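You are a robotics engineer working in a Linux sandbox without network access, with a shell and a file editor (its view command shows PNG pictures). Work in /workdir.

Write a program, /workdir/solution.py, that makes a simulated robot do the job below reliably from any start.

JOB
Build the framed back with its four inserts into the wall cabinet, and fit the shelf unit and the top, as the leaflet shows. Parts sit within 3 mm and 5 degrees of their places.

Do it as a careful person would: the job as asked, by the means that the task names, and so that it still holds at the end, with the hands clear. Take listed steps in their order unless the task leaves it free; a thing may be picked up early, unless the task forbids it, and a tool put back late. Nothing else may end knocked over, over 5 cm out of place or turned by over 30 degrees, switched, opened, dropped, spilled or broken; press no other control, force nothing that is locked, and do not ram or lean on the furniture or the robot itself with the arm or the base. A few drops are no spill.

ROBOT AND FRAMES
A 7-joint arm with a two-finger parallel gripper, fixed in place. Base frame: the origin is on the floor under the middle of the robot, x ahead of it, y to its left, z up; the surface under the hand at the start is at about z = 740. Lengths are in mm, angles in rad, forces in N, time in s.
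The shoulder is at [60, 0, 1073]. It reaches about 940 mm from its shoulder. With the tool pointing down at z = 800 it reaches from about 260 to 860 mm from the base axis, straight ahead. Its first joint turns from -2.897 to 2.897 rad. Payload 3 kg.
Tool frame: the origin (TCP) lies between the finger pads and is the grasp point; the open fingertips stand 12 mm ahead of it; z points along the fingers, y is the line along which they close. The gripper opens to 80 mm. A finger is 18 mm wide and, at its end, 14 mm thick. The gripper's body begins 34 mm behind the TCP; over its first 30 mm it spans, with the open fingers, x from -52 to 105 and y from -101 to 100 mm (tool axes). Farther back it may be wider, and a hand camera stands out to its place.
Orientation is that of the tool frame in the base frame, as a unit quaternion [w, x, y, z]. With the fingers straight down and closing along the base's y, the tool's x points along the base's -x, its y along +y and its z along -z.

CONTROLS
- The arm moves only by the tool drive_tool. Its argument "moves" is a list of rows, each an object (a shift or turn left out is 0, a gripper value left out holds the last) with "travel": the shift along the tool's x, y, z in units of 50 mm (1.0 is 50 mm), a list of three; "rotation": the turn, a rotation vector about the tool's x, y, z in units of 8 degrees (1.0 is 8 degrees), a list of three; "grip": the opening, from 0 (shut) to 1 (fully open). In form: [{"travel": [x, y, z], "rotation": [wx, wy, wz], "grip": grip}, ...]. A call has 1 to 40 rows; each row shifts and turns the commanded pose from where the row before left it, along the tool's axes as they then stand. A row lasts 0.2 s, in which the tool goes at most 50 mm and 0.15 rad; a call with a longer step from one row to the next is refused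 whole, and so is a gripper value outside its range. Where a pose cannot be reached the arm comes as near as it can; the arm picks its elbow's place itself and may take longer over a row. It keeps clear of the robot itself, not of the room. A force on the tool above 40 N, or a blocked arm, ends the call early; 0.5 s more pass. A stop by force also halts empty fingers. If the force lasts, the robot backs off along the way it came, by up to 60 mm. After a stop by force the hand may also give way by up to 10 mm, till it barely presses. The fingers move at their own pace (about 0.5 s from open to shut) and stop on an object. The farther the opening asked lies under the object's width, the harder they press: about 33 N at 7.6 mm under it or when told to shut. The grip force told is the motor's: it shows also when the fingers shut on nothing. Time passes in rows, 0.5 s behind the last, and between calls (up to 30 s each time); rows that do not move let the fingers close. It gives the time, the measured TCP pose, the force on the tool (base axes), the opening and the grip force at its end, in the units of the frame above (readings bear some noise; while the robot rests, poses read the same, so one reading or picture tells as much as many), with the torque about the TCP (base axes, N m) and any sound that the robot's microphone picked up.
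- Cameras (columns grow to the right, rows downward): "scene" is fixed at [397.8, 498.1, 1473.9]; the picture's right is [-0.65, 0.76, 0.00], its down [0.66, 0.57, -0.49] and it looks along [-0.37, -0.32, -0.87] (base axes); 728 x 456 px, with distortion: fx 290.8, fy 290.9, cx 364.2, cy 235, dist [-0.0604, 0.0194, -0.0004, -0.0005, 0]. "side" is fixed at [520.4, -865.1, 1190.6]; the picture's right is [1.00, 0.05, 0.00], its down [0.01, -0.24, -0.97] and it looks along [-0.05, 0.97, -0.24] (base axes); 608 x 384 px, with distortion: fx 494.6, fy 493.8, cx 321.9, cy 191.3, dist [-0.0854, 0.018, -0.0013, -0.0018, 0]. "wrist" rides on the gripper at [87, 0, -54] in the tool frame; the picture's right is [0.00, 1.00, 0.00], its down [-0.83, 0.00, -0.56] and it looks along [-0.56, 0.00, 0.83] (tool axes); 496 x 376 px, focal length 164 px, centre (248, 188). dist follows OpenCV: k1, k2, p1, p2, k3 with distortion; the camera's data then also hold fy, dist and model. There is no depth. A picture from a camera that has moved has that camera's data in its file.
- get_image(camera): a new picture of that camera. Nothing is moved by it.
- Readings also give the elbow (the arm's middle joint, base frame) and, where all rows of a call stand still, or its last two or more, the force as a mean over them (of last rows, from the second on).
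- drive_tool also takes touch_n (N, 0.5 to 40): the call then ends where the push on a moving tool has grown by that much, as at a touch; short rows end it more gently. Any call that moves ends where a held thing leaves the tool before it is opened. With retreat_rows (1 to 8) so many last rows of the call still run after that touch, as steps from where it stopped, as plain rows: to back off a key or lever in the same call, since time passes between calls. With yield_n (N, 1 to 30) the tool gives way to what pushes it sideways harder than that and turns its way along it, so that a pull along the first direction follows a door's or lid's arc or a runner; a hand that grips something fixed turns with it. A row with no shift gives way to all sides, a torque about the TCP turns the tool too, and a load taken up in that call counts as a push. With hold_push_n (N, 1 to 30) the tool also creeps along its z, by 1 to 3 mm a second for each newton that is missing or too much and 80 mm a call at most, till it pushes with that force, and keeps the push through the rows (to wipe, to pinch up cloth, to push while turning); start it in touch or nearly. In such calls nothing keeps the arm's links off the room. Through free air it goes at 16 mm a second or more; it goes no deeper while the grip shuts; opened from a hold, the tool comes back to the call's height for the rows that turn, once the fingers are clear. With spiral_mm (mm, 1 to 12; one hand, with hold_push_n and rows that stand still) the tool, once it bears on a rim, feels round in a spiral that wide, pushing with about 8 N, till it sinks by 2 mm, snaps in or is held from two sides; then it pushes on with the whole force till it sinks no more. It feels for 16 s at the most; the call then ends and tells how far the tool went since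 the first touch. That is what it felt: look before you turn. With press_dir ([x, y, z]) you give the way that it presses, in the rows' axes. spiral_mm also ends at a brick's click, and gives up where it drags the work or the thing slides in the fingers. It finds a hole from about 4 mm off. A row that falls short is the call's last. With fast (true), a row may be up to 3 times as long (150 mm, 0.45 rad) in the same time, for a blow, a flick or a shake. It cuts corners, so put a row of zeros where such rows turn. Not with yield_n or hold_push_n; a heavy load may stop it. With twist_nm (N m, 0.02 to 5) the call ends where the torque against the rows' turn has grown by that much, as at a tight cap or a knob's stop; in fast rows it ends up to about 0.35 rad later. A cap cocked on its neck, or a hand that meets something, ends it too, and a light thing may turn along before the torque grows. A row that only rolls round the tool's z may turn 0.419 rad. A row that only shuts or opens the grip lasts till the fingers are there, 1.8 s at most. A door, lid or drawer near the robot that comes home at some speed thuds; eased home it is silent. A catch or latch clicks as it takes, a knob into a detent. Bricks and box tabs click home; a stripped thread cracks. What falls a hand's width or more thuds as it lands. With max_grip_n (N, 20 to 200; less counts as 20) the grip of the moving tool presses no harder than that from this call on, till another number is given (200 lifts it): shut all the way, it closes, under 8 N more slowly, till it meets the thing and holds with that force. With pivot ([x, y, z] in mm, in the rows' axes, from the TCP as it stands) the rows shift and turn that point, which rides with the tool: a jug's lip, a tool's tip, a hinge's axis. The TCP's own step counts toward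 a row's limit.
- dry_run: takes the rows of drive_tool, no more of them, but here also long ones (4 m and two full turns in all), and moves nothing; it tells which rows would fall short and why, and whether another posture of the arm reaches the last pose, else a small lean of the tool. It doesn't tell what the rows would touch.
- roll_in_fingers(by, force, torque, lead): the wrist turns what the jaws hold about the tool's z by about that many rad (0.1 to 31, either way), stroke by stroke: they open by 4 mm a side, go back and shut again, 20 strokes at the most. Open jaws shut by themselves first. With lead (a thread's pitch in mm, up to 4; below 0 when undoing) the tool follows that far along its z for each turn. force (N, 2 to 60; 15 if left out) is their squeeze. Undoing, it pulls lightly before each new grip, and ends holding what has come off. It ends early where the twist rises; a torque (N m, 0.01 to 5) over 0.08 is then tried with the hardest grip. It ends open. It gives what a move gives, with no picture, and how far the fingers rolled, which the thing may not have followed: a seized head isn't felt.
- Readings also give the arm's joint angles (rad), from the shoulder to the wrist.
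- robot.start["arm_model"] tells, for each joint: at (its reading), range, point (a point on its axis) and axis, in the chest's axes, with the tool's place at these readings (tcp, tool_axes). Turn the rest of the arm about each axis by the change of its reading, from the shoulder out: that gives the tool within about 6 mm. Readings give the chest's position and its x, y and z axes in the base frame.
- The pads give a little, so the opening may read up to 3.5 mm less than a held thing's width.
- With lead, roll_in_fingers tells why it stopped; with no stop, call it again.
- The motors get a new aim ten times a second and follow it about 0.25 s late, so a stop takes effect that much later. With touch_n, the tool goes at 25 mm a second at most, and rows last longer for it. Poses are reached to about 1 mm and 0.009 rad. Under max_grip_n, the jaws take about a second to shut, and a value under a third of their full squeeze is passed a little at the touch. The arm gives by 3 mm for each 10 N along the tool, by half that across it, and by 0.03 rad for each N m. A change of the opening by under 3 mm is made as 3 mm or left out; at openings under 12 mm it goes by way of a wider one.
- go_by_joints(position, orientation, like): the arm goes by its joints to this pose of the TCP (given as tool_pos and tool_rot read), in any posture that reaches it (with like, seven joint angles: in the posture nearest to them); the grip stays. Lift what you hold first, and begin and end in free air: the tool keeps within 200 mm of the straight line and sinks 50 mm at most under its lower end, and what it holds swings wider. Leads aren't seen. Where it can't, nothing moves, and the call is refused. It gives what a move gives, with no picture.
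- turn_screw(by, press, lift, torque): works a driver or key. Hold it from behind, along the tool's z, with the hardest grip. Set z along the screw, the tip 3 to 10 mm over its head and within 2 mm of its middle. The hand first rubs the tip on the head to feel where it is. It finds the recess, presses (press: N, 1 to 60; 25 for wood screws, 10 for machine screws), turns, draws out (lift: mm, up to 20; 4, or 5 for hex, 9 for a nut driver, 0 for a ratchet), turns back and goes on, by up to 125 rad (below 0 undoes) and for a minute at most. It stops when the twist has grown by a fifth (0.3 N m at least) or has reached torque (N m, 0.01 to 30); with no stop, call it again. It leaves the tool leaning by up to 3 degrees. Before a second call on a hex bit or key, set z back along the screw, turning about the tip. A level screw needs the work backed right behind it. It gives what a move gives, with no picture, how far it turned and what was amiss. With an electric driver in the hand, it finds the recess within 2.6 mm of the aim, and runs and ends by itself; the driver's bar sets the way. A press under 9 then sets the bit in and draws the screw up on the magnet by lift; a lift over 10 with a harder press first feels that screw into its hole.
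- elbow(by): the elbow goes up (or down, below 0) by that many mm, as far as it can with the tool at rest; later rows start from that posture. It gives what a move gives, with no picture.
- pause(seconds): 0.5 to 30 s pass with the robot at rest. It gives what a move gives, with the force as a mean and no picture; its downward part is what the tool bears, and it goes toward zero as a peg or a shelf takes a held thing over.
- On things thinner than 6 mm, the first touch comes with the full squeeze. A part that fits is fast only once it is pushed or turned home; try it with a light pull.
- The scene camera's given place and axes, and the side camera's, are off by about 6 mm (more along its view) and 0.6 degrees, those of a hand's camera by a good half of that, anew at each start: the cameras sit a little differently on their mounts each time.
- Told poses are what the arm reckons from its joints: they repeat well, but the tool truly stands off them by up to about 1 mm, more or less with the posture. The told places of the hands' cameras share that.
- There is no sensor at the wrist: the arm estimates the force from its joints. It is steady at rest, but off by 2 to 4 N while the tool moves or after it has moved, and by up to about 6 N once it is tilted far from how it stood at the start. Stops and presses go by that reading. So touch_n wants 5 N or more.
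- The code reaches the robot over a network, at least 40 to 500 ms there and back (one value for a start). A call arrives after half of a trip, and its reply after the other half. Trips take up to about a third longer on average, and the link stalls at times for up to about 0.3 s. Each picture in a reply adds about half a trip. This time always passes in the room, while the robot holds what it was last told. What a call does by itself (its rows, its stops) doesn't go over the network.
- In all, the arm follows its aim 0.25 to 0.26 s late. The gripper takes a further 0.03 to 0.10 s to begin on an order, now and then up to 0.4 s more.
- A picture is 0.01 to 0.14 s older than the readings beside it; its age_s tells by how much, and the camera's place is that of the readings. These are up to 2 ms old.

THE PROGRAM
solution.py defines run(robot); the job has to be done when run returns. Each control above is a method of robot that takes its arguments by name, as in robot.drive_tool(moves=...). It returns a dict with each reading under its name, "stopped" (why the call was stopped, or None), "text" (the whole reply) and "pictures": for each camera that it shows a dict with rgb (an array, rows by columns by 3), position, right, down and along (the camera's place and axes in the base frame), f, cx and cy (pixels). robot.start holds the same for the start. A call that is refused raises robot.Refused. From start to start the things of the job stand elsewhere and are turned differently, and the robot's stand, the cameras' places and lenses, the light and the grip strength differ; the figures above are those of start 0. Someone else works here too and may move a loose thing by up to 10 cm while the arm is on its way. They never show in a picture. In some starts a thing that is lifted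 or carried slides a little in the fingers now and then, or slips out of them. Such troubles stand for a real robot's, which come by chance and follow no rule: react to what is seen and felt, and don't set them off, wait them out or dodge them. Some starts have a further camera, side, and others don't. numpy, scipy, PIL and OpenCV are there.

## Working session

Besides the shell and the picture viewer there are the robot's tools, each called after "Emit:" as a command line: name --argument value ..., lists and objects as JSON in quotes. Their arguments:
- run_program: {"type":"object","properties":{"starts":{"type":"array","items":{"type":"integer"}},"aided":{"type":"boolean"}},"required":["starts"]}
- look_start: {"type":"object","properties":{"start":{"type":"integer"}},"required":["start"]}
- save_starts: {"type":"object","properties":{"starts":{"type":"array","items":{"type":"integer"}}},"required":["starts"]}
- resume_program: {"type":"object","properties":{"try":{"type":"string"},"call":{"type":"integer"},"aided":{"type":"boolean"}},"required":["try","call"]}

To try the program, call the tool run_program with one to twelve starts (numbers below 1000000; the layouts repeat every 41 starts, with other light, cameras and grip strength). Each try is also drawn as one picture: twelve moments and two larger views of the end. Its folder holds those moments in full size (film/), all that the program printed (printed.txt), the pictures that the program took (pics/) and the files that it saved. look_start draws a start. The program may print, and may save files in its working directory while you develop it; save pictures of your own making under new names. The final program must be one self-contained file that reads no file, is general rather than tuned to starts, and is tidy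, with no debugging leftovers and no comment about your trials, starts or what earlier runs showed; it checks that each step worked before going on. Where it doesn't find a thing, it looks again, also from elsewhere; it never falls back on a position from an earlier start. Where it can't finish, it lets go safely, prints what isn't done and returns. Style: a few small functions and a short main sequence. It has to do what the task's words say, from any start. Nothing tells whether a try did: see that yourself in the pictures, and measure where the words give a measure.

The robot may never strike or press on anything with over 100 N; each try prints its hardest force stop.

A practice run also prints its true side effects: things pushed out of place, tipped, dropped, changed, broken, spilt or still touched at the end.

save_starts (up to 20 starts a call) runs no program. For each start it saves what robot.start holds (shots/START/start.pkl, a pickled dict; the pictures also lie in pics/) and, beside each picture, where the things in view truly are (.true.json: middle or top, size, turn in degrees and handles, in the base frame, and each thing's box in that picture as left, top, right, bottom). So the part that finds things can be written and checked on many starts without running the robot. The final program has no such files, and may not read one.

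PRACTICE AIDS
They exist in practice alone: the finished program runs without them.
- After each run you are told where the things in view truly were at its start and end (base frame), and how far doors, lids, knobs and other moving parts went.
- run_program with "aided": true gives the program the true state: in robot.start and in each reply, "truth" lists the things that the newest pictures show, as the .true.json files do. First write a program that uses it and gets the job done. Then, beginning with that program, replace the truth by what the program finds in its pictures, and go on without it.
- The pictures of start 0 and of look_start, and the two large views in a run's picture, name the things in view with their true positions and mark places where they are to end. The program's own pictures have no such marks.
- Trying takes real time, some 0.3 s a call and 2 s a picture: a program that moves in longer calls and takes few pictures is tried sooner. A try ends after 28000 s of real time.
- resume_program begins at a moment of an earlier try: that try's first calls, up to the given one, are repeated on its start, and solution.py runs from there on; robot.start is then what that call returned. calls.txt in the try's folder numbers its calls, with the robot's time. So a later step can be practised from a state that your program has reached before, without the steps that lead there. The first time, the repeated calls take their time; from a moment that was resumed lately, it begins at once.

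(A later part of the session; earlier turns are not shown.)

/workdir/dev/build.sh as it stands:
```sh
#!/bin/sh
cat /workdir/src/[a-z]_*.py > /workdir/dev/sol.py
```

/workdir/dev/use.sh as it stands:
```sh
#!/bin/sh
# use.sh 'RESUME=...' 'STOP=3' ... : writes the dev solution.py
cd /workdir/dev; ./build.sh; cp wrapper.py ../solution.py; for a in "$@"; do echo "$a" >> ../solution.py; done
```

Emit:
run_program --starts '[4108,4112,4101,4110,4115,4116,4123,4135,4138,4139,4106,4124]'

```text
start 4108: the program ran to its end; ended at 590 s after 292 calls; force stops 0; side effects: none; picture: runs/056_start4108/film.png
truly, at the start (base frame, mm): 
truly, at the end (base frame, mm): 
! practice drop behind
! dropped bottom rail at [333.89 250.05 841.03] home [295.32 487.94 753.86]
! found again bottom rail [   0.55  -39.24   20.84    0.66 -126.78 -126.88] [-0.  1.  0.]
! measured bottom rail [ 0.28 -9.63 19.54 90.08  0.67  0.34] [-0.  1. -0.]
! stood up bottom rail 3
! stood up bottom rail 0
! stopped
real 737 s, waiting 558 s, 292 calls

start 4112: the program ran to its end; ended at 575 s after 345 calls; force stops 0; side effects: none; picture: runs/056_start4112/film.png
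truly, at the start (base frame, mm): 
truly, at the end (base frame, mm): 
! dropped bottom rail at [267.53 539.99 844.4 ] home [268.04 540.95 755.12]
! practice drop behind
! dropped bottom rail at [329.1  296.59 872.81] home [269.36 541.   754.83]
! found again bottom rail [ -2.02 -52.83  21.99 -89.93   5.78  -5.78] [ 0. -1.  0.]
! measured bottom rail [   2.01  -23.21   21.43   -7.79 -123.03  123.63] [ 0. -1.  0.]
! stood up bottom rail 2
! stood up bottom rail 0
! dropped bottom rail at [215.8  336.89 845.19] home [215.71 337.07 755.38]
! stopped
real 692 s, waiting 539 s, 345 calls

start 4101: the program ran to its end; ended at 221 s after 103 calls; force stops 0; side effects: wc rail low on the floor; picture: runs/056_start4101/film.png
truly, at the start (base frame, mm): wall cabinet carcass middle [329.0, 315.0, 847.0], turned -38.0 degrees; long rail middle [286.0, 548.0, 755.0], turned 48.0 degrees; long rail middle [172.0, 603.0, 755.0], turned 48.0 degrees; tenoned rail middle [219.0, 574.0, 754.0], turned 45.0 degrees; long stile middle [119.0, 617.0, 828.0], turned 135.0 degrees; short muntin middle [42.0, 540.0, 785.0], turned -45.0 degrees; long stile middle [157.0, 655.0, 828.0], turned -45.0 degrees; short muntin middle [81.0, 578.0, 785.0], turned -45.0 degrees; cherry insert middle [588.0, 204.0, 777.0], turned -45.0 degrees; cherry insert middle [553.0, 168.0, 777.0], turned -45.0 degrees; cherry insert middle [518.0, 133.0, 777.0], turned -45.0 degrees; cherry insert middle [482.0, 98.0, 777.0], turned -45.0 degrees; shelf unit middle [733.0, 236.0, 788.0], turned 13.0 degrees; cabinet top board middle [554.0, 486.0, 759.0], turned 83.0 degrees
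truly, at the end (base frame, mm): wall cabinet carcass middle [329.0, 315.0, 847.0], turned -38.0 degrees; long rail middle [26.0, 384.0, 6.0], turned 149.0 degrees; long rail middle [172.0, 603.0, 755.0], turned 48.0 degrees; tenoned rail middle [219.0, 574.0, 754.0], turned 45.0 degrees; long stile middle [119.0, 617.0, 828.0], turned 135.0 degrees; short muntin middle [42.0, 540.0, 785.0], turned -45.0 degrees; long stile middle [157.0, 655.0, 828.0], turned -45.0 degrees; short muntin middle [81.0, 578.0, 785.0], turned -45.0 degrees; cherry insert middle [588.0, 204.0, 777.0], turned -45.0 degrees; cherry insert middle [553.0, 168.0, 777.0], turned -45.0 degrees; cherry insert middle [518.0, 133.0, 777.0], turned -45.0 degrees; cherry insert middle [482.0, 98.0, 777.0], turned -45.0 degrees; shelf unit middle [733.0, 236.0, 788.0], turned 13.0 degrees; cabinet top board middle [554.0, 486.0, 759.0], turned 83.0 degrees
! practice drop behind
! dropped bottom rail at [285.61 262.47 885.76] home [285.28 548.03 754.51]
Not done, as the bottom rail is not found. Still to fit: bottom rail, stile, stile, muntin, insert, insert, middle rail, shelf unit, muntin, insert, insert, top rail, top.
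! end
real 366 s, waiting 177 s, 103 calls

start 4110: the program ran to its end; ended at 378 s after 208 calls; force stops 0; side effects: none; picture: runs/056_start4110/film.png
truly, at the start (base frame, mm): wall cabinet carcass middle [380.0, 365.0, 847.0], turned -50.0 degrees; long rail middle [276.0, 543.0, 755.0], turned 41.0 degrees; long rail middle [189.0, 603.0, 755.0], turned 47.0 degrees; tenoned rail middle [247.0, 585.0, 754.0], turned 40.0 degrees; long stile middle [119.0, 617.0, 828.0], turned 135.0 degrees; short muntin middle [42.0, 540.0, 785.0], turned -45.0 degrees; long stile middle [157.0, 655.0, 828.0], turned -45.0 degrees; short muntin middle [81.0, 578.0, 785.0], turned -45.0 degrees; cherry insert middle [588.0, 204.0, 777.0], turned -45.0 degrees; cherry insert middle [553.0, 168.0, 777.0], turned -45.0 degrees; cherry insert middle [518.0, 133.0, 777.0], turned -45.0 degrees; cherry insert middle [482.0, 98.0, 777.0], turned -45.0 degrees; shelf unit middle [770.0, 213.0, 788.0], turned -152.0 degrees; cabinet top board middle [560.0, 522.0, 759.0], turned -29.0 degrees; scrap tray middle [635.0, 48.0, 751.0], turned -45.0 degrees
truly, at the end (base frame, mm): wall cabinet carcass middle [380.0, 364.0, 847.0], turned -50.0 degrees; long rail middle [346.0, 334.0, 762.0], turned -50.0 degrees; long rail middle [189.0, 603.0, 755.0], turned 47.0 degrees; tenoned rail middle [247.0, 585.0, 754.0], turned 40.0 degrees; long stile middle [119.0, 617.0, 828.0], turned 135.0 degrees; short muntin middle [42.0, 540.0, 785.0], turned -45.0 degrees; long stile middle [157.0, 655.0, 828.0], turned -45.0 degrees; short muntin middle [81.0, 578.0, 785.0], turned -45.0 degrees; cherry insert middle [588.0, 204.0, 777.0], turned -45.0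 degrees; cherry insert middle [553.0, 168.0, 777.0], turned -45.0 degrees; cherry insert middle [518.0, 133.0, 777.0], turned -45.0 degrees; cherry insert middle [482.0, 98.0, 777.0], turned -45.0 degrees; shelf unit middle [770.0, 213.0, 788.0], turned -152.0 degrees; cabinet top board middle [560.0, 522.0, 759.0], turned -29.0 degrees; split insert middle [742.0, 358.0, 742.0], turned -45.0 degrees
! practice drop behind
! dropped bottom rail at [326.25 321.08 959.35] home [223.86 495.69 755.5 ]
! found again bottom rail [-5.04 14.15 15.08 -0.17 -0.31 -4.34] [-0.  0.  1.]
! dropped bottom rail at [292.45 285.32 785.68] home [292.37 285.45 755.38]
! stopped
real 512 s, waiting 354 s, 208 calls

start 4115: the program ran to its end; ended at 314 s after 157 calls; force stops 0; side effects: none; picture: runs/056_start4115/film.png
truly, at the start (base frame, mm): 
truly, at the end (base frame, mm): 
! practice drop behind
! dropped bottom rail at [390.03 256.12 957.96] home [356.24 495.49 755.1 ]
! found again bottom rail [ -5.86  28.97  15.51  -0.13  -0.21 171.87] [-0. -0.  1.]
! stopped
real 437 s, waiting 294 s, 157 calls

start 4116: the program ran to its end; ended at 383 s after 240 calls; force stops 0; side effects: none; picture: runs/056_start4116/film.png
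truly, at the start (base frame, mm): 
truly, at the end (base frame, mm): 
! practice drop behind
! dropped bottom rail at [294.52 365.49 894.24] home [210.17 380.99 754.11]
! found again bottom rail [  -0.84  -48.06   20.41    0.71 -126.96 -127.18] [0. 1. 0.]
! measured bottom rail [ -0.9  -18.02  20.24  90.42   0.28   0.48] [ 0.    1.   -0.01]
! stood up bottom rail 2
! stood up bottom rail 0
! stopped
real 506 s, waiting 367 s, 240 calls

start 4123: the program ran to its end; ended at 702 s after 374 calls; force stops 0; side effects: none; picture: runs/056_start4123/film.png
truly, at the start (base frame, mm): 
truly, at the end (base frame, mm): 
! practice drop behind
! dropped bottom rail at [399.46 303.69 840.72] home [630.03 527.2  754.4 ]
! found again bottom rail [-2.51 45.08 21.58 90.19  0.46  0.62] [-0.  1.  0.]
! measured bottom rail [ -2.25  15.37  20.79 -89.88  -0.65   0.41] [ 0. -1. -0.]
! stood up bottom rail 2
! found again bottom rail [ 119.74  152.     37.15 -117.84  118.6   -17.32] [ 0.    0.96 -0.29]
! measured bottom rail [127.35 152.56   7.51   2.24  -1.89 -90.01] [-0.   -1.    0.05]
! stood up bottom rail 3
! stood up bottom rail 0
! stopped
real 845 s, waiting 681 s, 374 calls

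start 4135: the program ran to its end; ended at 402 s after 241 calls; force stops 0; side effects: none; picture: runs/056_start4135/film.png
truly, at the start (base frame, mm): wall cabinet carcass middle [541.0, 327.0, 847.0], turned -39.0 degrees; long rail middle [445.0, 531.0, 755.0], turned 43.0 degrees; long rail middle [370.0, 585.0, 755.0], turned 51.0 degrees; tenoned rail middle [445.0, 597.0, 754.0], turned 45.0 degrees; long stile middle [331.0, 617.0, 828.0], turned 135.0 degrees; short muntin middle [255.0, 540.0, 785.0], turned -45.0 degrees; long stile middle [369.0, 655.0, 828.0], turned -45.0 degrees; short muntin middle [293.0, 578.0, 785.0], turned -45.0 degrees; cherry insert middle [800.0, 204.0, 777.0], turned -45.0 degrees; cherry insert middle [765.0, 168.0, 777.0], turned -45.0 degrees; cherry insert middle [730.0, 133.0, 777.0], turned -45.0 degrees; cherry insert middle [694.0, 98.0, 777.0], turned -45.0 degrees; shelf unit middle [913.0, 233.0, 788.0], turned -80.0 degrees; cabinet top board middle [779.0, 529.0, 759.0], turned 174.0 degrees
truly, at the end (base frame, mm): wall cabinet carcass middle [541.0, 326.0, 847.0], turned -39.0 degrees; long rail middle [512.0, 291.0, 762.0], turned -39.0 degrees; long rail middle [370.0, 585.0, 755.0], turned 51.0 degrees; tenoned rail middle [445.0, 597.0, 754.0], turned 45.0 degrees; long stile middle [331.0, 617.0, 828.0], turned 135.0 degrees; short muntin middle [255.0, 540.0, 785.0], turned -45.0 degrees; long stile middle [369.0, 655.0, 828.0], turned -45.0 degrees; short muntin middle [293.0, 578.0, 785.0], turned -45.0 degrees; cherry insert middle [800.0, 204.0, 777.0], turned -45.0 degrees; cherry insert middle [765.0, 168.0, 777.0], turned -45.0 degrees; cherry insert middle [730.0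, 133.0, 777.0], turned -45.0 degrees; cherry insert middle [694.0, 98.0, 777.0], turned -45.0 degrees; shelf unit middle [913.0, 233.0, 788.0], turned -80.0 degrees; cabinet top board middle [779.0, 529.0, 759.0], turned 174.0 degrees
! practice drop behind
! dropped bottom rail at [496.11 275.35 831.75] home [443.89 531.64 754.06]
! found again bottom rail [   3.65   50.31   20.54   -8.14 -123.55  123.44] [-0. -1. -0.]
! measured bottom rail [ -0.2   20.65  20.1    7.86 123.29 123.45] [-0.  1.  0.]
! stood up bottom rail 3
! stood up bottom rail 0
! stopped
real 582 s, waiting 446 s, 241 calls

start 4138: the program ran to its end; ended at 421 s after 240 calls; force stops 0; side effects: none; picture: runs/056_start4138/film.png
truly, at the start (base frame, mm): 
truly, at the end (base frame, mm): 
! practice drop behind
! dropped bottom rail at [386.36 247.49 828.13] home [319.73 505.28 754.39]
! found again bottom rail [   2.46   48.32   20.62   -0.6   127.02 -127.5 ] [-0. -1.  0.]
! measured bottom rail [  2.59  18.46  20.58 -90.3   -0.02   0.36] [ 0. -1. -0.]
! stood up bottom rail 3
! stood up bottom rail 0
! stopped
real 566 s, waiting 421 s, 240 calls

start 4139: the program ran to its end; ended at 436 s after 275 calls; force stops 0; side effects: none; picture: runs/056_start4139/film.png
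truly, at the start (base frame, mm): wall cabinet carcass middle [465.0, 335.0, 847.0], turned -43.0 degrees; long rail middle [356.0, 497.0, 755.0], turned 45.0 degrees; long rail middle [298.0, 544.0, 755.0], turned 46.0 degrees; tenoned rail middle [324.0, 529.0, 754.0], turned 45.0 degrees; long stile middle [225.0, 581.0, 828.0], turned 135.0 degrees; short muntin middle [148.0, 505.0, 785.0], turned -45.0 degrees; long stile middle [263.0, 619.0, 828.0], turned -45.0 degrees; short muntin middle [187.0, 543.0, 785.0], turned -45.0 degrees; cherry insert middle [694.0, 168.0, 777.0], turned -45.0 degrees; cherry insert middle [659.0, 133.0, 777.0], turned -45.0 degrees; cherry insert middle [624.0, 98.0, 777.0], turned -45.0 degrees; cherry insert middle [588.0, 62.0, 777.0], turned -45.0 degrees; shelf unit middle [775.0, 216.0, 788.0], turned -24.0 degrees; cabinet top board middle [662.0, 499.0, 759.0], turned -125.0 degrees
truly, at the end (base frame, mm): wall cabinet carcass middle [466.0, 334.0, 847.0], turned -43.0 degrees; long rail middle [435.0, 300.0, 762.0], turned 137.0 degrees; long rail middle [298.0, 544.0, 755.0], turned 46.0 degrees; tenoned rail middle [324.0, 529.0, 754.0], turned 45.0 degrees; long stile middle [225.0, 581.0, 828.0], turned 135.0 degrees; short muntin middle [148.0, 505.0, 785.0], turned -45.0 degrees; long stile middle [263.0, 619.0, 828.0], turned -45.0 degrees; short muntin middle [187.0, 543.0, 785.0], turned -45.0 degrees; cherry insert middle [694.0, 168.0, 777.0], turned -45.0 degrees; cherry insert middle [659.0, 133.0, 777.0], turned -45.0 degrees; cherry insert middle [624.0, 98.0, 777.0], turned -45.0 degrees; cherry insert middle [588.0, 62.0, 777.0], turned -45.0 degrees; shelf unit middle [775.0, 216.0, 788.0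], turned -24.0 degrees; cabinet top board middle [662.0, 499.0, 759.0], turned -125.0 degrees; split insert middle [849.0, 322.0, 742.0], turned -45.0 degrees
! practice drop behind
! dropped bottom rail at [417.49 286.3  852.19] home [306.42 448.09 755.02]
! found again bottom rail [  -1.15   57.76   21.53   -0.56  127.32 -126.87] [-0. -1.  0.]
! measured bottom rail [ -0.94  28.02  21.24 -89.67  -0.28   0.35] [ 0. -1.  0.]
! stood up bottom rail 3
! stood up bottom rail 0
! stopped
real 592 s, waiting 433 s, 275 calls

start 4106: the program ran to its end; ended at 637 s after 325 calls; force stops 0; side effects: none; picture: runs/056_start4106/film.png
truly, at the start (base frame, mm): 
truly, at the end (base frame, mm): 
! practice drop behind
! dropped bottom rail at [493.32 444.1  959.22] home [299.89 586.1  755.42]
! found again bottom rail [  0.52 -23.47  18.86  76.66  -4.19  -5.26] [0.   0.97 0.23]
! measured bottom rail [  0.84 -22.1   21.73  89.53  -4.82  -5.09] [-0.    1.    0.01]
! stood up bottom rail 3
! stood up bottom rail 0
! stopped
real 742 s, waiting 561 s, 325 calls

start 4124: the program ran to its end; ended at 518 s after 302 calls; force stops 0; side effects: none; picture: runs/056_start4124/film.png
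truly, at the start (base frame, mm): 
truly, at the end (base frame, mm): 
! practice drop behind
! dropped bottom rail at [356.84 468.42 856.13] home [151.14 556.48 755.74]
! found again bottom rail [ -0.91   5.22  21.56 -89.76   3.5   -3.15] [-0. -1.  0.]
! measured bottom rail [ -1.13   4.99  21.59 -89.75   3.5   -3.16] [-0. -1.  0.]
! rake bottom rail [371.38 481.82 764.66] [ 0. -0. -1.] [-5.61 35.56  0.  ] True
! stood up bottom rail 2
! stood up bottom rail 0
! stopped
real 659 s, waiting 468 s, 302 calls
```

```bash
cd /workdir; cat tmp/o1.txt tmp/o2.txt | tr '\n' ';'; echo; for r in 056_start4123 055_start4103; do echo == $r; grep -m1 -B22 -A22 "stood up bottom rail 2" runs/$r/log.txt | sed -e 's/T=\[[^]]*\]//' | cut -c1-170; done
```

```text
0 ok 6 14s;2 ok 4 7s;4 ok 3 2s;6 ok 5 12s;8 ok 4 5s;10 ok 3 2s;12 ok 4 9s;14 no place;16 ok 3 2s;18 ok 3 2s;20 ok 3 2s;22 ok 5 17s;24 ok 3 3s;26 ok 4 10s;30 ok 5 242s;32 ok 3 2s;34 ok 6 27s;36 ok 3 2s;38 ok 4 13s;1 ok 4 8s;3 ok 4 8s;5 ok 3 3s;7 ok 3 2s;9 ok 3 2s;11 ok 4 20s;13 ok 6 44s;15 ok 4 11s;17 ok 3 2s;21 ok 3 2s;23 ok 4 8s;25 ok 4 41s;29 ok 3 24s;31 ok 3 32s;35 ok 5 105s;37 no route 2 4s;  hold 7.9 -> 3 [287. 408. 886.] (30, 2) 1s;  hold 11.5 -> 0 [267. 362. 755.] None 3s;39 ok 3 2s;
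== 056_start4123
  #142 go_by t=273.9 p=[351.7, 289.2, 935.5] F=[2.9, -0.3, 3.4]  w=29.6 
  #143 drive t=277.1 p=[352.2, 290.4, 876.2] F=[3.1, -0.1, 0.1]  w=29.6 
  #145 picture
  #146 drive t=280.2 p=[351.7, 289.9, 855.9] F=[3.5, 1.1, 1.2]  w=29.6 
  #148 picture
   fit bottom rail 0.83 [-0.15  0.65 -0.11  0.31 -0.09 -0.01] 0.84 [-0.18  0.74 -0.31  0.58 -0.23 -0.04]
  #149 drive t=283.7 p=[352.1, 289.8, 843.4] F=[0.9, 2.9, 2.1]  w=29.6 
  #150 drive t=285.0 p=[352.5, 290.0, 831.3] F=[2.7, 2.3, 1.2]  w=29.6 
  #152 picture
   fit bottom rail 0.89 [ 0.07  0.2  -0.16  0.09  0.13 -0.01] 0.89 [ 0.1   0.28 -0.21  0.12  0.15 -0.  ]
  #153 drive t=288.7 p=[352.4, 289.2, 823.3] F=[2.2, 1.8, 1.2]  w=29.6 
   at [ 0.  0. 18.  0.  0.  0.] [ 0.08 -0.03 17.95  0.12 -0.07  0.04] 
  #154 drive t=290.1 p=[352.0, 289.1, 820.7] F=[1.8, -0.1, 2.2]  w=29.6 
   at [ 0.  0. 15.  0.  0.  0.] [-0.32 -0.13 15.35  0.12 -0.07  0.04] 
  #155 drive t=292.1 p=[352.2, 290.0, 805.1] F=[1.9, 1.6, 2.3]  w=29.6 stopped in row 4: the force on the tool changed by as much a
   at [ 0.  0. -3.  0.  0.  0.] [-0.12  0.77 -0.25  0.12 -0.07  0.04] STOP
  #157 picture
   fit bottom rail 0.86 [-0.05 -0.3   0.45 -0.27  0.1  -0.01] 0.87 [-0.16  0.41  0.78 -1.45 -0.1  -0.08]
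   end [ 0.07  0.8   0.18 -0.1   0.09 -0.02] left 0.2
  #158 drive t=295.2 p=[352.3, 289.7, 805.1] F=[1.3, 1.9, 2.3]  w=53.5 
  #159 drive t=296.8 p=[352.1, 289.0, 835.0] F=[3.1, 1.5, 4.6]  w=53.5 
  #160 drive t=298.8 p=[353.1, 289.2, 1057.1] F=[4.7, 2.1, 2.0]  w=53.5 
! stood up bottom rail 2
   hold bottom rail 0.2 [128.     0.   -22.   -64.51  -0.   168.04] [0. 0. 0. 0. 0. 0.]
  #161 drive t=300.6 p=[353.0, 289.0, 1056.9] F=[4.4, 1.9, 2.1]  w=16.6 
   travel 30 2 [20, 0]
  #162 drive t=301.7 p=[353.2, 289.3, 1076.8] F=[2.6, 2.2, 2.9]  w=16.6 
  #163 go_by t=303.8 p=[409.6, 318.0, 1175.9] F=[4.2, 0.9, 2.9]  w=16.6 
  #164 go_by t=305.7 p=[387.3, 352.7, 1247.8] F=[3.8, 1.9, 2.8]  w=16.6 
  #165 go_by t=307.7 p=[329.0, 382.8, 1233.8] F=[3.7, 0.8, 4.3]  w=16.6 
  #166 go_by t=309.7 p=[288.5, 367.3, 1148.0] F=[2.0, 0.4, 0.6]  w=16.6 
  #167 go_by t=311.6 p=[286.3, 285.1, 1055.7] F=[1.0, 0.5, 0.6]  w=16.6 
  #169 picture
   travel 40 2 [60, 0]
  #170 drive t=315.3 p=[286.2, 284.7, 1116.4] F=[1.5, -0.4, 0.0]  w=16.6 
  #171 go_by t=317.4 p=[301.1, 285.6, 1109.0] F=[0.6, 0.2, 0.4]  w=16.6 
  #172 go_by t=319.5 p=[317.0, 289.4, 1103.8] F=[-0.2, -0.9, 0.0]  w=16.6 
  #173 go_by t=321.6 p=[336.6, 294.3, 1101.6] F=[-0.8, 0.4, 1.0]  w=16.6 
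  #174 go_by t=323.6 p=[361.5, 298.7, 1104.2] F=[-0.6, -0.4, 1.3]  w=16.6 
  #176 picture
   slid 18 19.9 16.7
   watch [('carcass', 0.73), ('bottom rail', 0.17)]
   far fit 0.15 [ 0.13 -4.73  0.83  0.7  -0.01  0.01]
  #177 drive t=326.7 p=[361.9, 298.9, 1103.9] F=[-0.1, -0.1, 0.9]  w=16.6 
   travel 40 2 [0, 60]
== 055_start4103
  #122 go_by t=208.9 p=[390.3, 183.0, 1116.2] F=[0.4, 1.8, 0.3]  w=29.7 
  #123 drive t=215.9 p=[390.5, 182.9, 956.4] F=[-0.7, 1.1, -1.0]  w=29.7 
  #125 picture
  #126 drive t=217.8 p=[390.5, 182.9, 936.2] F=[-0.1, 1.8, -0.9]  w=29.7 
  #128 picture
   fit bottom rail 0.95 [-0.29 -0.07 -0.14 -0.16  0.12  0.02] 0.92 [-0.44 -0.19 -6.27 -0.14  0.1   0.13]
  #129 drive t=220.3 p=[390.2, 182.9, 923.3] F=[-1.0, 0.9, 0.3]  w=29.7 
  #130 drive t=221.3 p=[390.3, 182.9, 911.8] F=[1.7, 0.7, 1.0]  w=29.7 
  #132 picture
   fit bottom rail 0.93 [-0.14 -0.17 -0.22  0.02 -0.    0.02] 0.94 [-0.2  -0.22 -0.68 -0.07  0.1   0.03]
  #133 drive t=224.2 p=[390.7, 182.9, 903.4] F=[0.9, 1.7, 1.3]  w=29.7 
   at [ 0.  0. 18.  0.  0.  0.] [-0.36 -0.53 17.18 -0.09 -0.04  0.03] 
  #134 drive t=225.3 p=[391.3, 183.4, 900.7] F=[1.4, 3.1, -1.2]  w=29.7 
   at [ 0.  0. 15.  0.  0.  0.] [ 0.25 -0.01 14.53 -0.03  0.1  -0.03] 
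  #135 drive t=226.9 p=[391.4, 183.6, 885.8] F=[-1.5, 0.9, 1.3]  w=29.7 stopped in row 4: the force on the tool changed by as much a
   at [ 0.  0. -3.  0.  0.  0.] [ 0.34  0.17 -0.42 -0.09 -0.04  0.03] STOP
  #137 picture
   fit bottom rail 0.95 [-0.09 -0.12 -0.13  0.05 -0.07 -0.08] 0.95 [-0.2  -0.25 -0.34  0.05 -0.07 -0.23]
   end [ 0.26  0.08 -0.5  -0.12  0.13 -0.09] left -0.5
  #138 drive t=229.4 p=[391.4, 183.6, 885.8] F=[-1.2, 1.0, 0.6]  w=53.7 
  #139 drive t=231.0 p=[414.5, 206.7, 915.9] F=[-1.2, 1.6, -1.2]  w=53.7 
  #140 drive t=232.4 p=[414.7, 206.4, 1056.8] F=[-2.2, 2.1, -1.2]  w=53.7 
! stood up bottom rail 2
   hold bottom rail -0.8 [128.     0.   -22.   -64.51  -0.   168.04] [0. 0. 0. 0. 0. 0.]
  #141 drive t=234.0 p=[414.7, 206.6, 1056.3] F=[-1.6, 1.9, -1.2]  w=16.5 
   travel 40 2 [60, 120]
  #142 drive t=235.8 p=[414.9, 206.8, 1117.1] F=[-2.3, 0.6, -0.7]  w=16.5 
  #143 go_by t=237.4 p=[401.8, 180.1, 1132.1] F=[0.1, -0.3, 0.3]  w=16.5 
  #144 go_by t=239.1 p=[386.5, 155.6, 1137.4] F=[-0.6, 3.6, 0.6]  w=16.5 
  #145 go_by t=240.7 p=[370.0, 136.7, 1134.1] F=[-1.8, 1.0, -0.1]  w=16.5 
  #146 go_by t=242.3 p=[352.7, 125.0, 1123.4] F=[-3.5, 0.5, 1.7]  w=16.5 
  #147 go_by t=244.0 p=[331.7, 126.3, 1106.0] F=[-1.4, 1.1, 1.2]  w=16.5 
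  #148 drive t=249.3 p=[332.1, 126.0, 986.0] F=[-0.9, 2.1, 1.2]  w=16.5 
  #150 picture
   travel 30 2 [40, 0]
  #151 drive t=251.6 p=[332.1, 126.2, 1026.4] F=[-3.2, 1.2, 0.4]  w=16.5 
  #152 go_by t=253.4 p=[340.7, 115.6, 1047.3] F=[-2.2, 0.0, 0.3]  w=16.5 
  #153 go_by t=255.1 p=[354.2, 135.4, 1072.1] F=[-1.1, 0.4, -0.1]  w=16.5 
  #154 go_by t=256.9 p=[387.3, 170.3, 1104.2] F=[-0.5, -0.8, 1.0]  w=16.5 
  #156 picture
   slid 35 14.5 8.7
   watch [('carcass', 0.87), ('bottom rail', 0.3)]
   far fit 0.22 [ 35.08 -15.23  -0.26  -1.44   0.05   0.22]
  #157 drive t=259.1 p=[387.3, 170.3, 1104.1] F=[-0.2, -0.2, 2.2]  w=16.5 
   travel 40 2 [0, 0]
```

```bash
cd /workdir/dev; cat t140.py | head -30; python t140.py 2>&1 | tail -90 | cut -c1-150
```

```text
from dv import *
import re
tot=miss=0
for d in sorted(glob.glob('/workdir/runs/0[345]*')):
    run=os.path.basename(d)
    if run<'038' or not os.path.exists(d+'/log.txt') or not glob.glob(d+'/state*.pkl'): continue
    try: a,sc=state(run,None)
    except Exception as e: continue
    tot+=1; miss+=first(SCRAP,sc) is None
    L=open(d+'/log.txt').read().split('\n'); prac=False
    for i,l in enumerate(L):
        if 'practice drop' in l: prac=True
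        if 'gripped' in l: g=i
        if l.startswith('! dropped'):
            if not prac:
                p,h=[np.array(x.split(),float) for x in re.findall(r'\[([^\]]*)\]',l)]
                c=apply(inv(sc[0].pose),p)
                calls=[x for x in L[g:i] if x.startswith('  #')]
                ts=[float(re.search(r't=([\d.]+)',x).group(1)) for x in calls if 't=' in x]
                print(run,l.split(' at ')[0][10:].ljust(12),'home %4.0f z %4.0f'%(norm((p-h)[:2]),p[2]-BENCH),'carc',c[:2].round(),len(calls),'calls %.0fs'%(ts[-1]-ts[0]),calls[-1].split()[1])
            prac=False
print(tot,miss)
041_start378 middle rail  home    2 z   50 carc [-269.   13.] 2 calls 1s drive
041_start388 top          home    1 z  108 carc [ -0. 237.] 2 calls 1s drive
041_start396 insert       home    1 z  127 carc [268.   1.] 2 calls 1s drive
041_start406 stile        home    1 z  179 carc [-323.  -31.] 2 calls 1s drive
042_start410 insert       home    0 z  126 carc [249.  -1.] 3 calls 2s go_by
042_start410 insert       home   15 z  174 carc [252. -36.] 3 calls 3s go_by
042_start412 insert       home  139 z  411 carc [143. -96.] 4 calls 4s go_by
042_start413 bottom rail  home  240 z  173 carc [ -6. -67.] 10 calls 19s drive
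042_start413 bottom rail  home    1 z   97 carc [   2. -106.] 2 calls 1s drive
042_start413 stile        home    1 z  178 carc [-359.   -2.] 2 calls 1s drive
042_start420 insert       home    0 z  127 carc [274.  21.] 2 calls 1s drive
042_start422 bottom rail  home    4 z  416 carc [-416.  141.] 5 calls 10s go_by
042_start424 insert       home    0 z  127 carc [-232. -143.] 2 calls 1s drive
042_start424 shelf unit   home    1 z   75 carc [-300. -323.] 1 calls 0s drive
043_start425 middle rail  home    2 z  104 carc [-245.   71.] 2 calls 1s drive
043_start428 insert       home    1 z  282 carc [-248.    0.] 3 calls 3s drive
043_start428 shelf unit   home    1 z  247 carc [-301. -113.] 3 calls 3s drive
043_start428 insert       home    2 z  308 carc [-242.   50.] 3 calls 4s drive
043_start430 stile        home    1 z  179 carc [-344.  -35.] 2 calls 1s drive
043_start430 stile        home    0 z  169 carc [-412.  -28.] 3 calls 3s drive
043_start431 bottom rail  home  210 z   94 carc [ -4. -67.] 14 calls 28s drive
043_start431 middle rail  home    1 z  106 carc [-260.   16.] 2 calls 1s drive
043_start433 top rail     home    0 z  171 carc [-293.   54.] 3 calls 3s drive
043_start433 top          home    1 z  108 carc [ 22. 201.] 2 calls 1s drive
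045_start452 insert       home  141 z  305 carc [145. 130.] 5 calls 6s go_by
045_start452 insert       home    1 z  216 carc [70. 35.] 3 calls 3s drive
045_start456 bottom rail  home  235 z  128 carc [ -4. -68.] 13 calls 24s drive
045_start456 muntin       home    2 z  287 carc [349.  56.] 3 calls 3s drive
045_start459 middle rail  home    0 z   45 carc [-270.   88.] 1 calls 0s drive
045_start459 middle rail  home    0 z   45 carc [-270.   84.] 1 calls 0s drive
045_start478 insert       home    1 z  308 carc [266.   2.] 3 calls 4s drive
045_start560 bottom rail  home    2 z  105 carc [-247.   75.] 2 calls 1s drive
045_start560 insert       home    1 z  211 carc [266.   2.] 3 calls 3s drive
046_start462 bottom rail  home  240 z   81 carc [ -1. -68.] 9 calls 21s drive
046_start469 insert       home    0 z  128 carc [-253.  -50.] 2 calls 1s drive
047_start474 bottom rail  home    1 z  104 carc [ 19. 253.] 2 calls 1s drive
047_start474 bottom rail  home    5 z  250 carc [-16. 354.] 85 calls 139s go_by
047_start476 bottom rail  home    0 z  237 carc [-238.   44.] 3 calls 4s drive
047_start482 top rail     home    1 z  103 carc [-293.   67.] 2 calls 1s drive
048_start484 middle rail  home    1 z  224 carc [210.  65.] 3 calls 4s drive
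048_start484 middle rail  home    1 z  105 carc [211.  67.] 2 calls 1s drive
048_start484 top rail     home   85 z  257 carc [207.   8.] 4 calls 6s go_by
048_start484 top rail     home    1 z  163 carc [280.  32.] 91 calls 171s drive
048_start493 top rail     home    1 z   44 carc [-301.  131.] 1 calls 0s drive
048_start493 top          home   35 z  175 carc [ 38. 265.] 3 calls 3s go_by
048_start494 middle rail  home    2 z  179 carc [-219.   11.] 2 calls 2s drive
048_start494 insert       home    0 z  192 carc [277. -36.] 3 calls 3s drive
051_start500 bottom rail  home    1 z  270 carc [-200.   69.] 3 calls 4s drive
051_start504 top rail     home    0 z  255 carc [137. 410.] 3 calls 4s drive
051_start504 top rail     home    1 z  234 carc [126. 404.] 3 calls 4s drive
052_start509 bottom rail  home  249 z  103 carc [-15. -63.] 11 calls 22s drive
052_start509 middle rail  home    1 z  104 carc [-234.   91.] 2 calls 1s drive
052_start509 middle rail  home    0 z  165 carc [-230.   98.] 3 calls 3s drive
052_start510 stile        home  174 z  291 carc [ 192. -111.] 6 calls 9s go_by
052_start510 insert       home    1 z  183 carc [-242.   51.] 3 calls 2s drive
052_start512 insert       home    0 z  128 carc [262.  22.] 2 calls 1s drive
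052_start513 shelf unit   home    0 z   89 carc [344. 223.] 2 calls 1s drive
052_start513 top rail     home   73 z  261 carc [-218.  -27.] 4 calls 5s go_by
052_start521 bottom rail  home    1 z  107 carc [-233.  -27.] 2 calls 1s drive
052_start521 bottom rail  home  227 z  298 carc [-12. -88.] 9 calls 15s go_by
052_start521 bottom rail  home    1 z   44 carc [   5. -117.] 1 calls 0s drive
052_start521 stile        home    1 z  179 carc [-367.    5.] 2 calls 1s drive
053_start525 bottom rail  home  456 z   92 carc [ -2. -68.] 8 calls 20s drive
053_start526 insert       home    1 z  232 carc [-105.  139.] 3 calls 4s drive
053_start526 insert       home  125 z  226 carc [-200.   93.] 6 calls 10s go_by
053_start528 muntin       home    2 z  214 carc [-366.  -35.] 3 calls 3s drive
053_start529 middle rail  home    0 z   51 carc [-187.  -68.] 2 calls 1s drive
053_start533 insert       home    1 z  126 carc [249.  96.] 2 calls 1s drive
054_start535 bottom rail  home  270 z  100 carc [ -0. -69.] 11 calls 21s drive
054_start537 bottom rail  home    3 z   60 carc [-420.   -6.] 1 calls 0s drive
054_start537 insert       home   68 z  291 carc [228. -36.] 4 calls 6s go_by
054_start537 insert       home    4 z  133 carc [294.   6.] 4 calls 5s go_by
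054_start537 insert       home   48 z  144 carc [304.  29.] 6 calls 9s go_by
054_start541 bottom rail  home  240 z   92 carc [ -3. -68.] 10 calls 22s drive
054_start542 stile        home    1 z  234 carc [-369.   39.] 3 calls 3s drive
054_start542 stile        home  174 z  328 carc [-197.   64.] 5 calls 8s go_by
054_start544 insert       home    1 z  214 carc [-246. -150.] 3 calls 3s drive
054_start546 top rail     home    1 z  246 carc [-301.   -1.] 3 calls 4s drive
055_start4108 bottom rail  home  135 z  187 carc [-166. -185.] 8 calls 14s go_by
056_start4110 bottom rail  home    0 z   46 carc [   3. -117.] 1 calls 0s drive
056_start4112 bottom rail  home    1 z  104 carc [-206.   81.] 2 calls 1s drive
056_start4112 bottom rail  home    0 z  105 carc [-116. -109.] 2 calls 1s drive
161 7
```

```bash
cd /workdir; cp -r src bak/src_run057; dev/use.sh 'DROPS=lambda s:{int(k):"high" for k in np.random.default_rng(s).choice([1,2,3,6,6,7,8,11,11,12],3,replace=False)}'; tail -1 solution.py
```

```text
DROPS=lambda s:{int(k):"high" for k in np.random.default_rng(s).choice([1,2,3,6,6,7,8,11,11,12],3,replace=False)}
```

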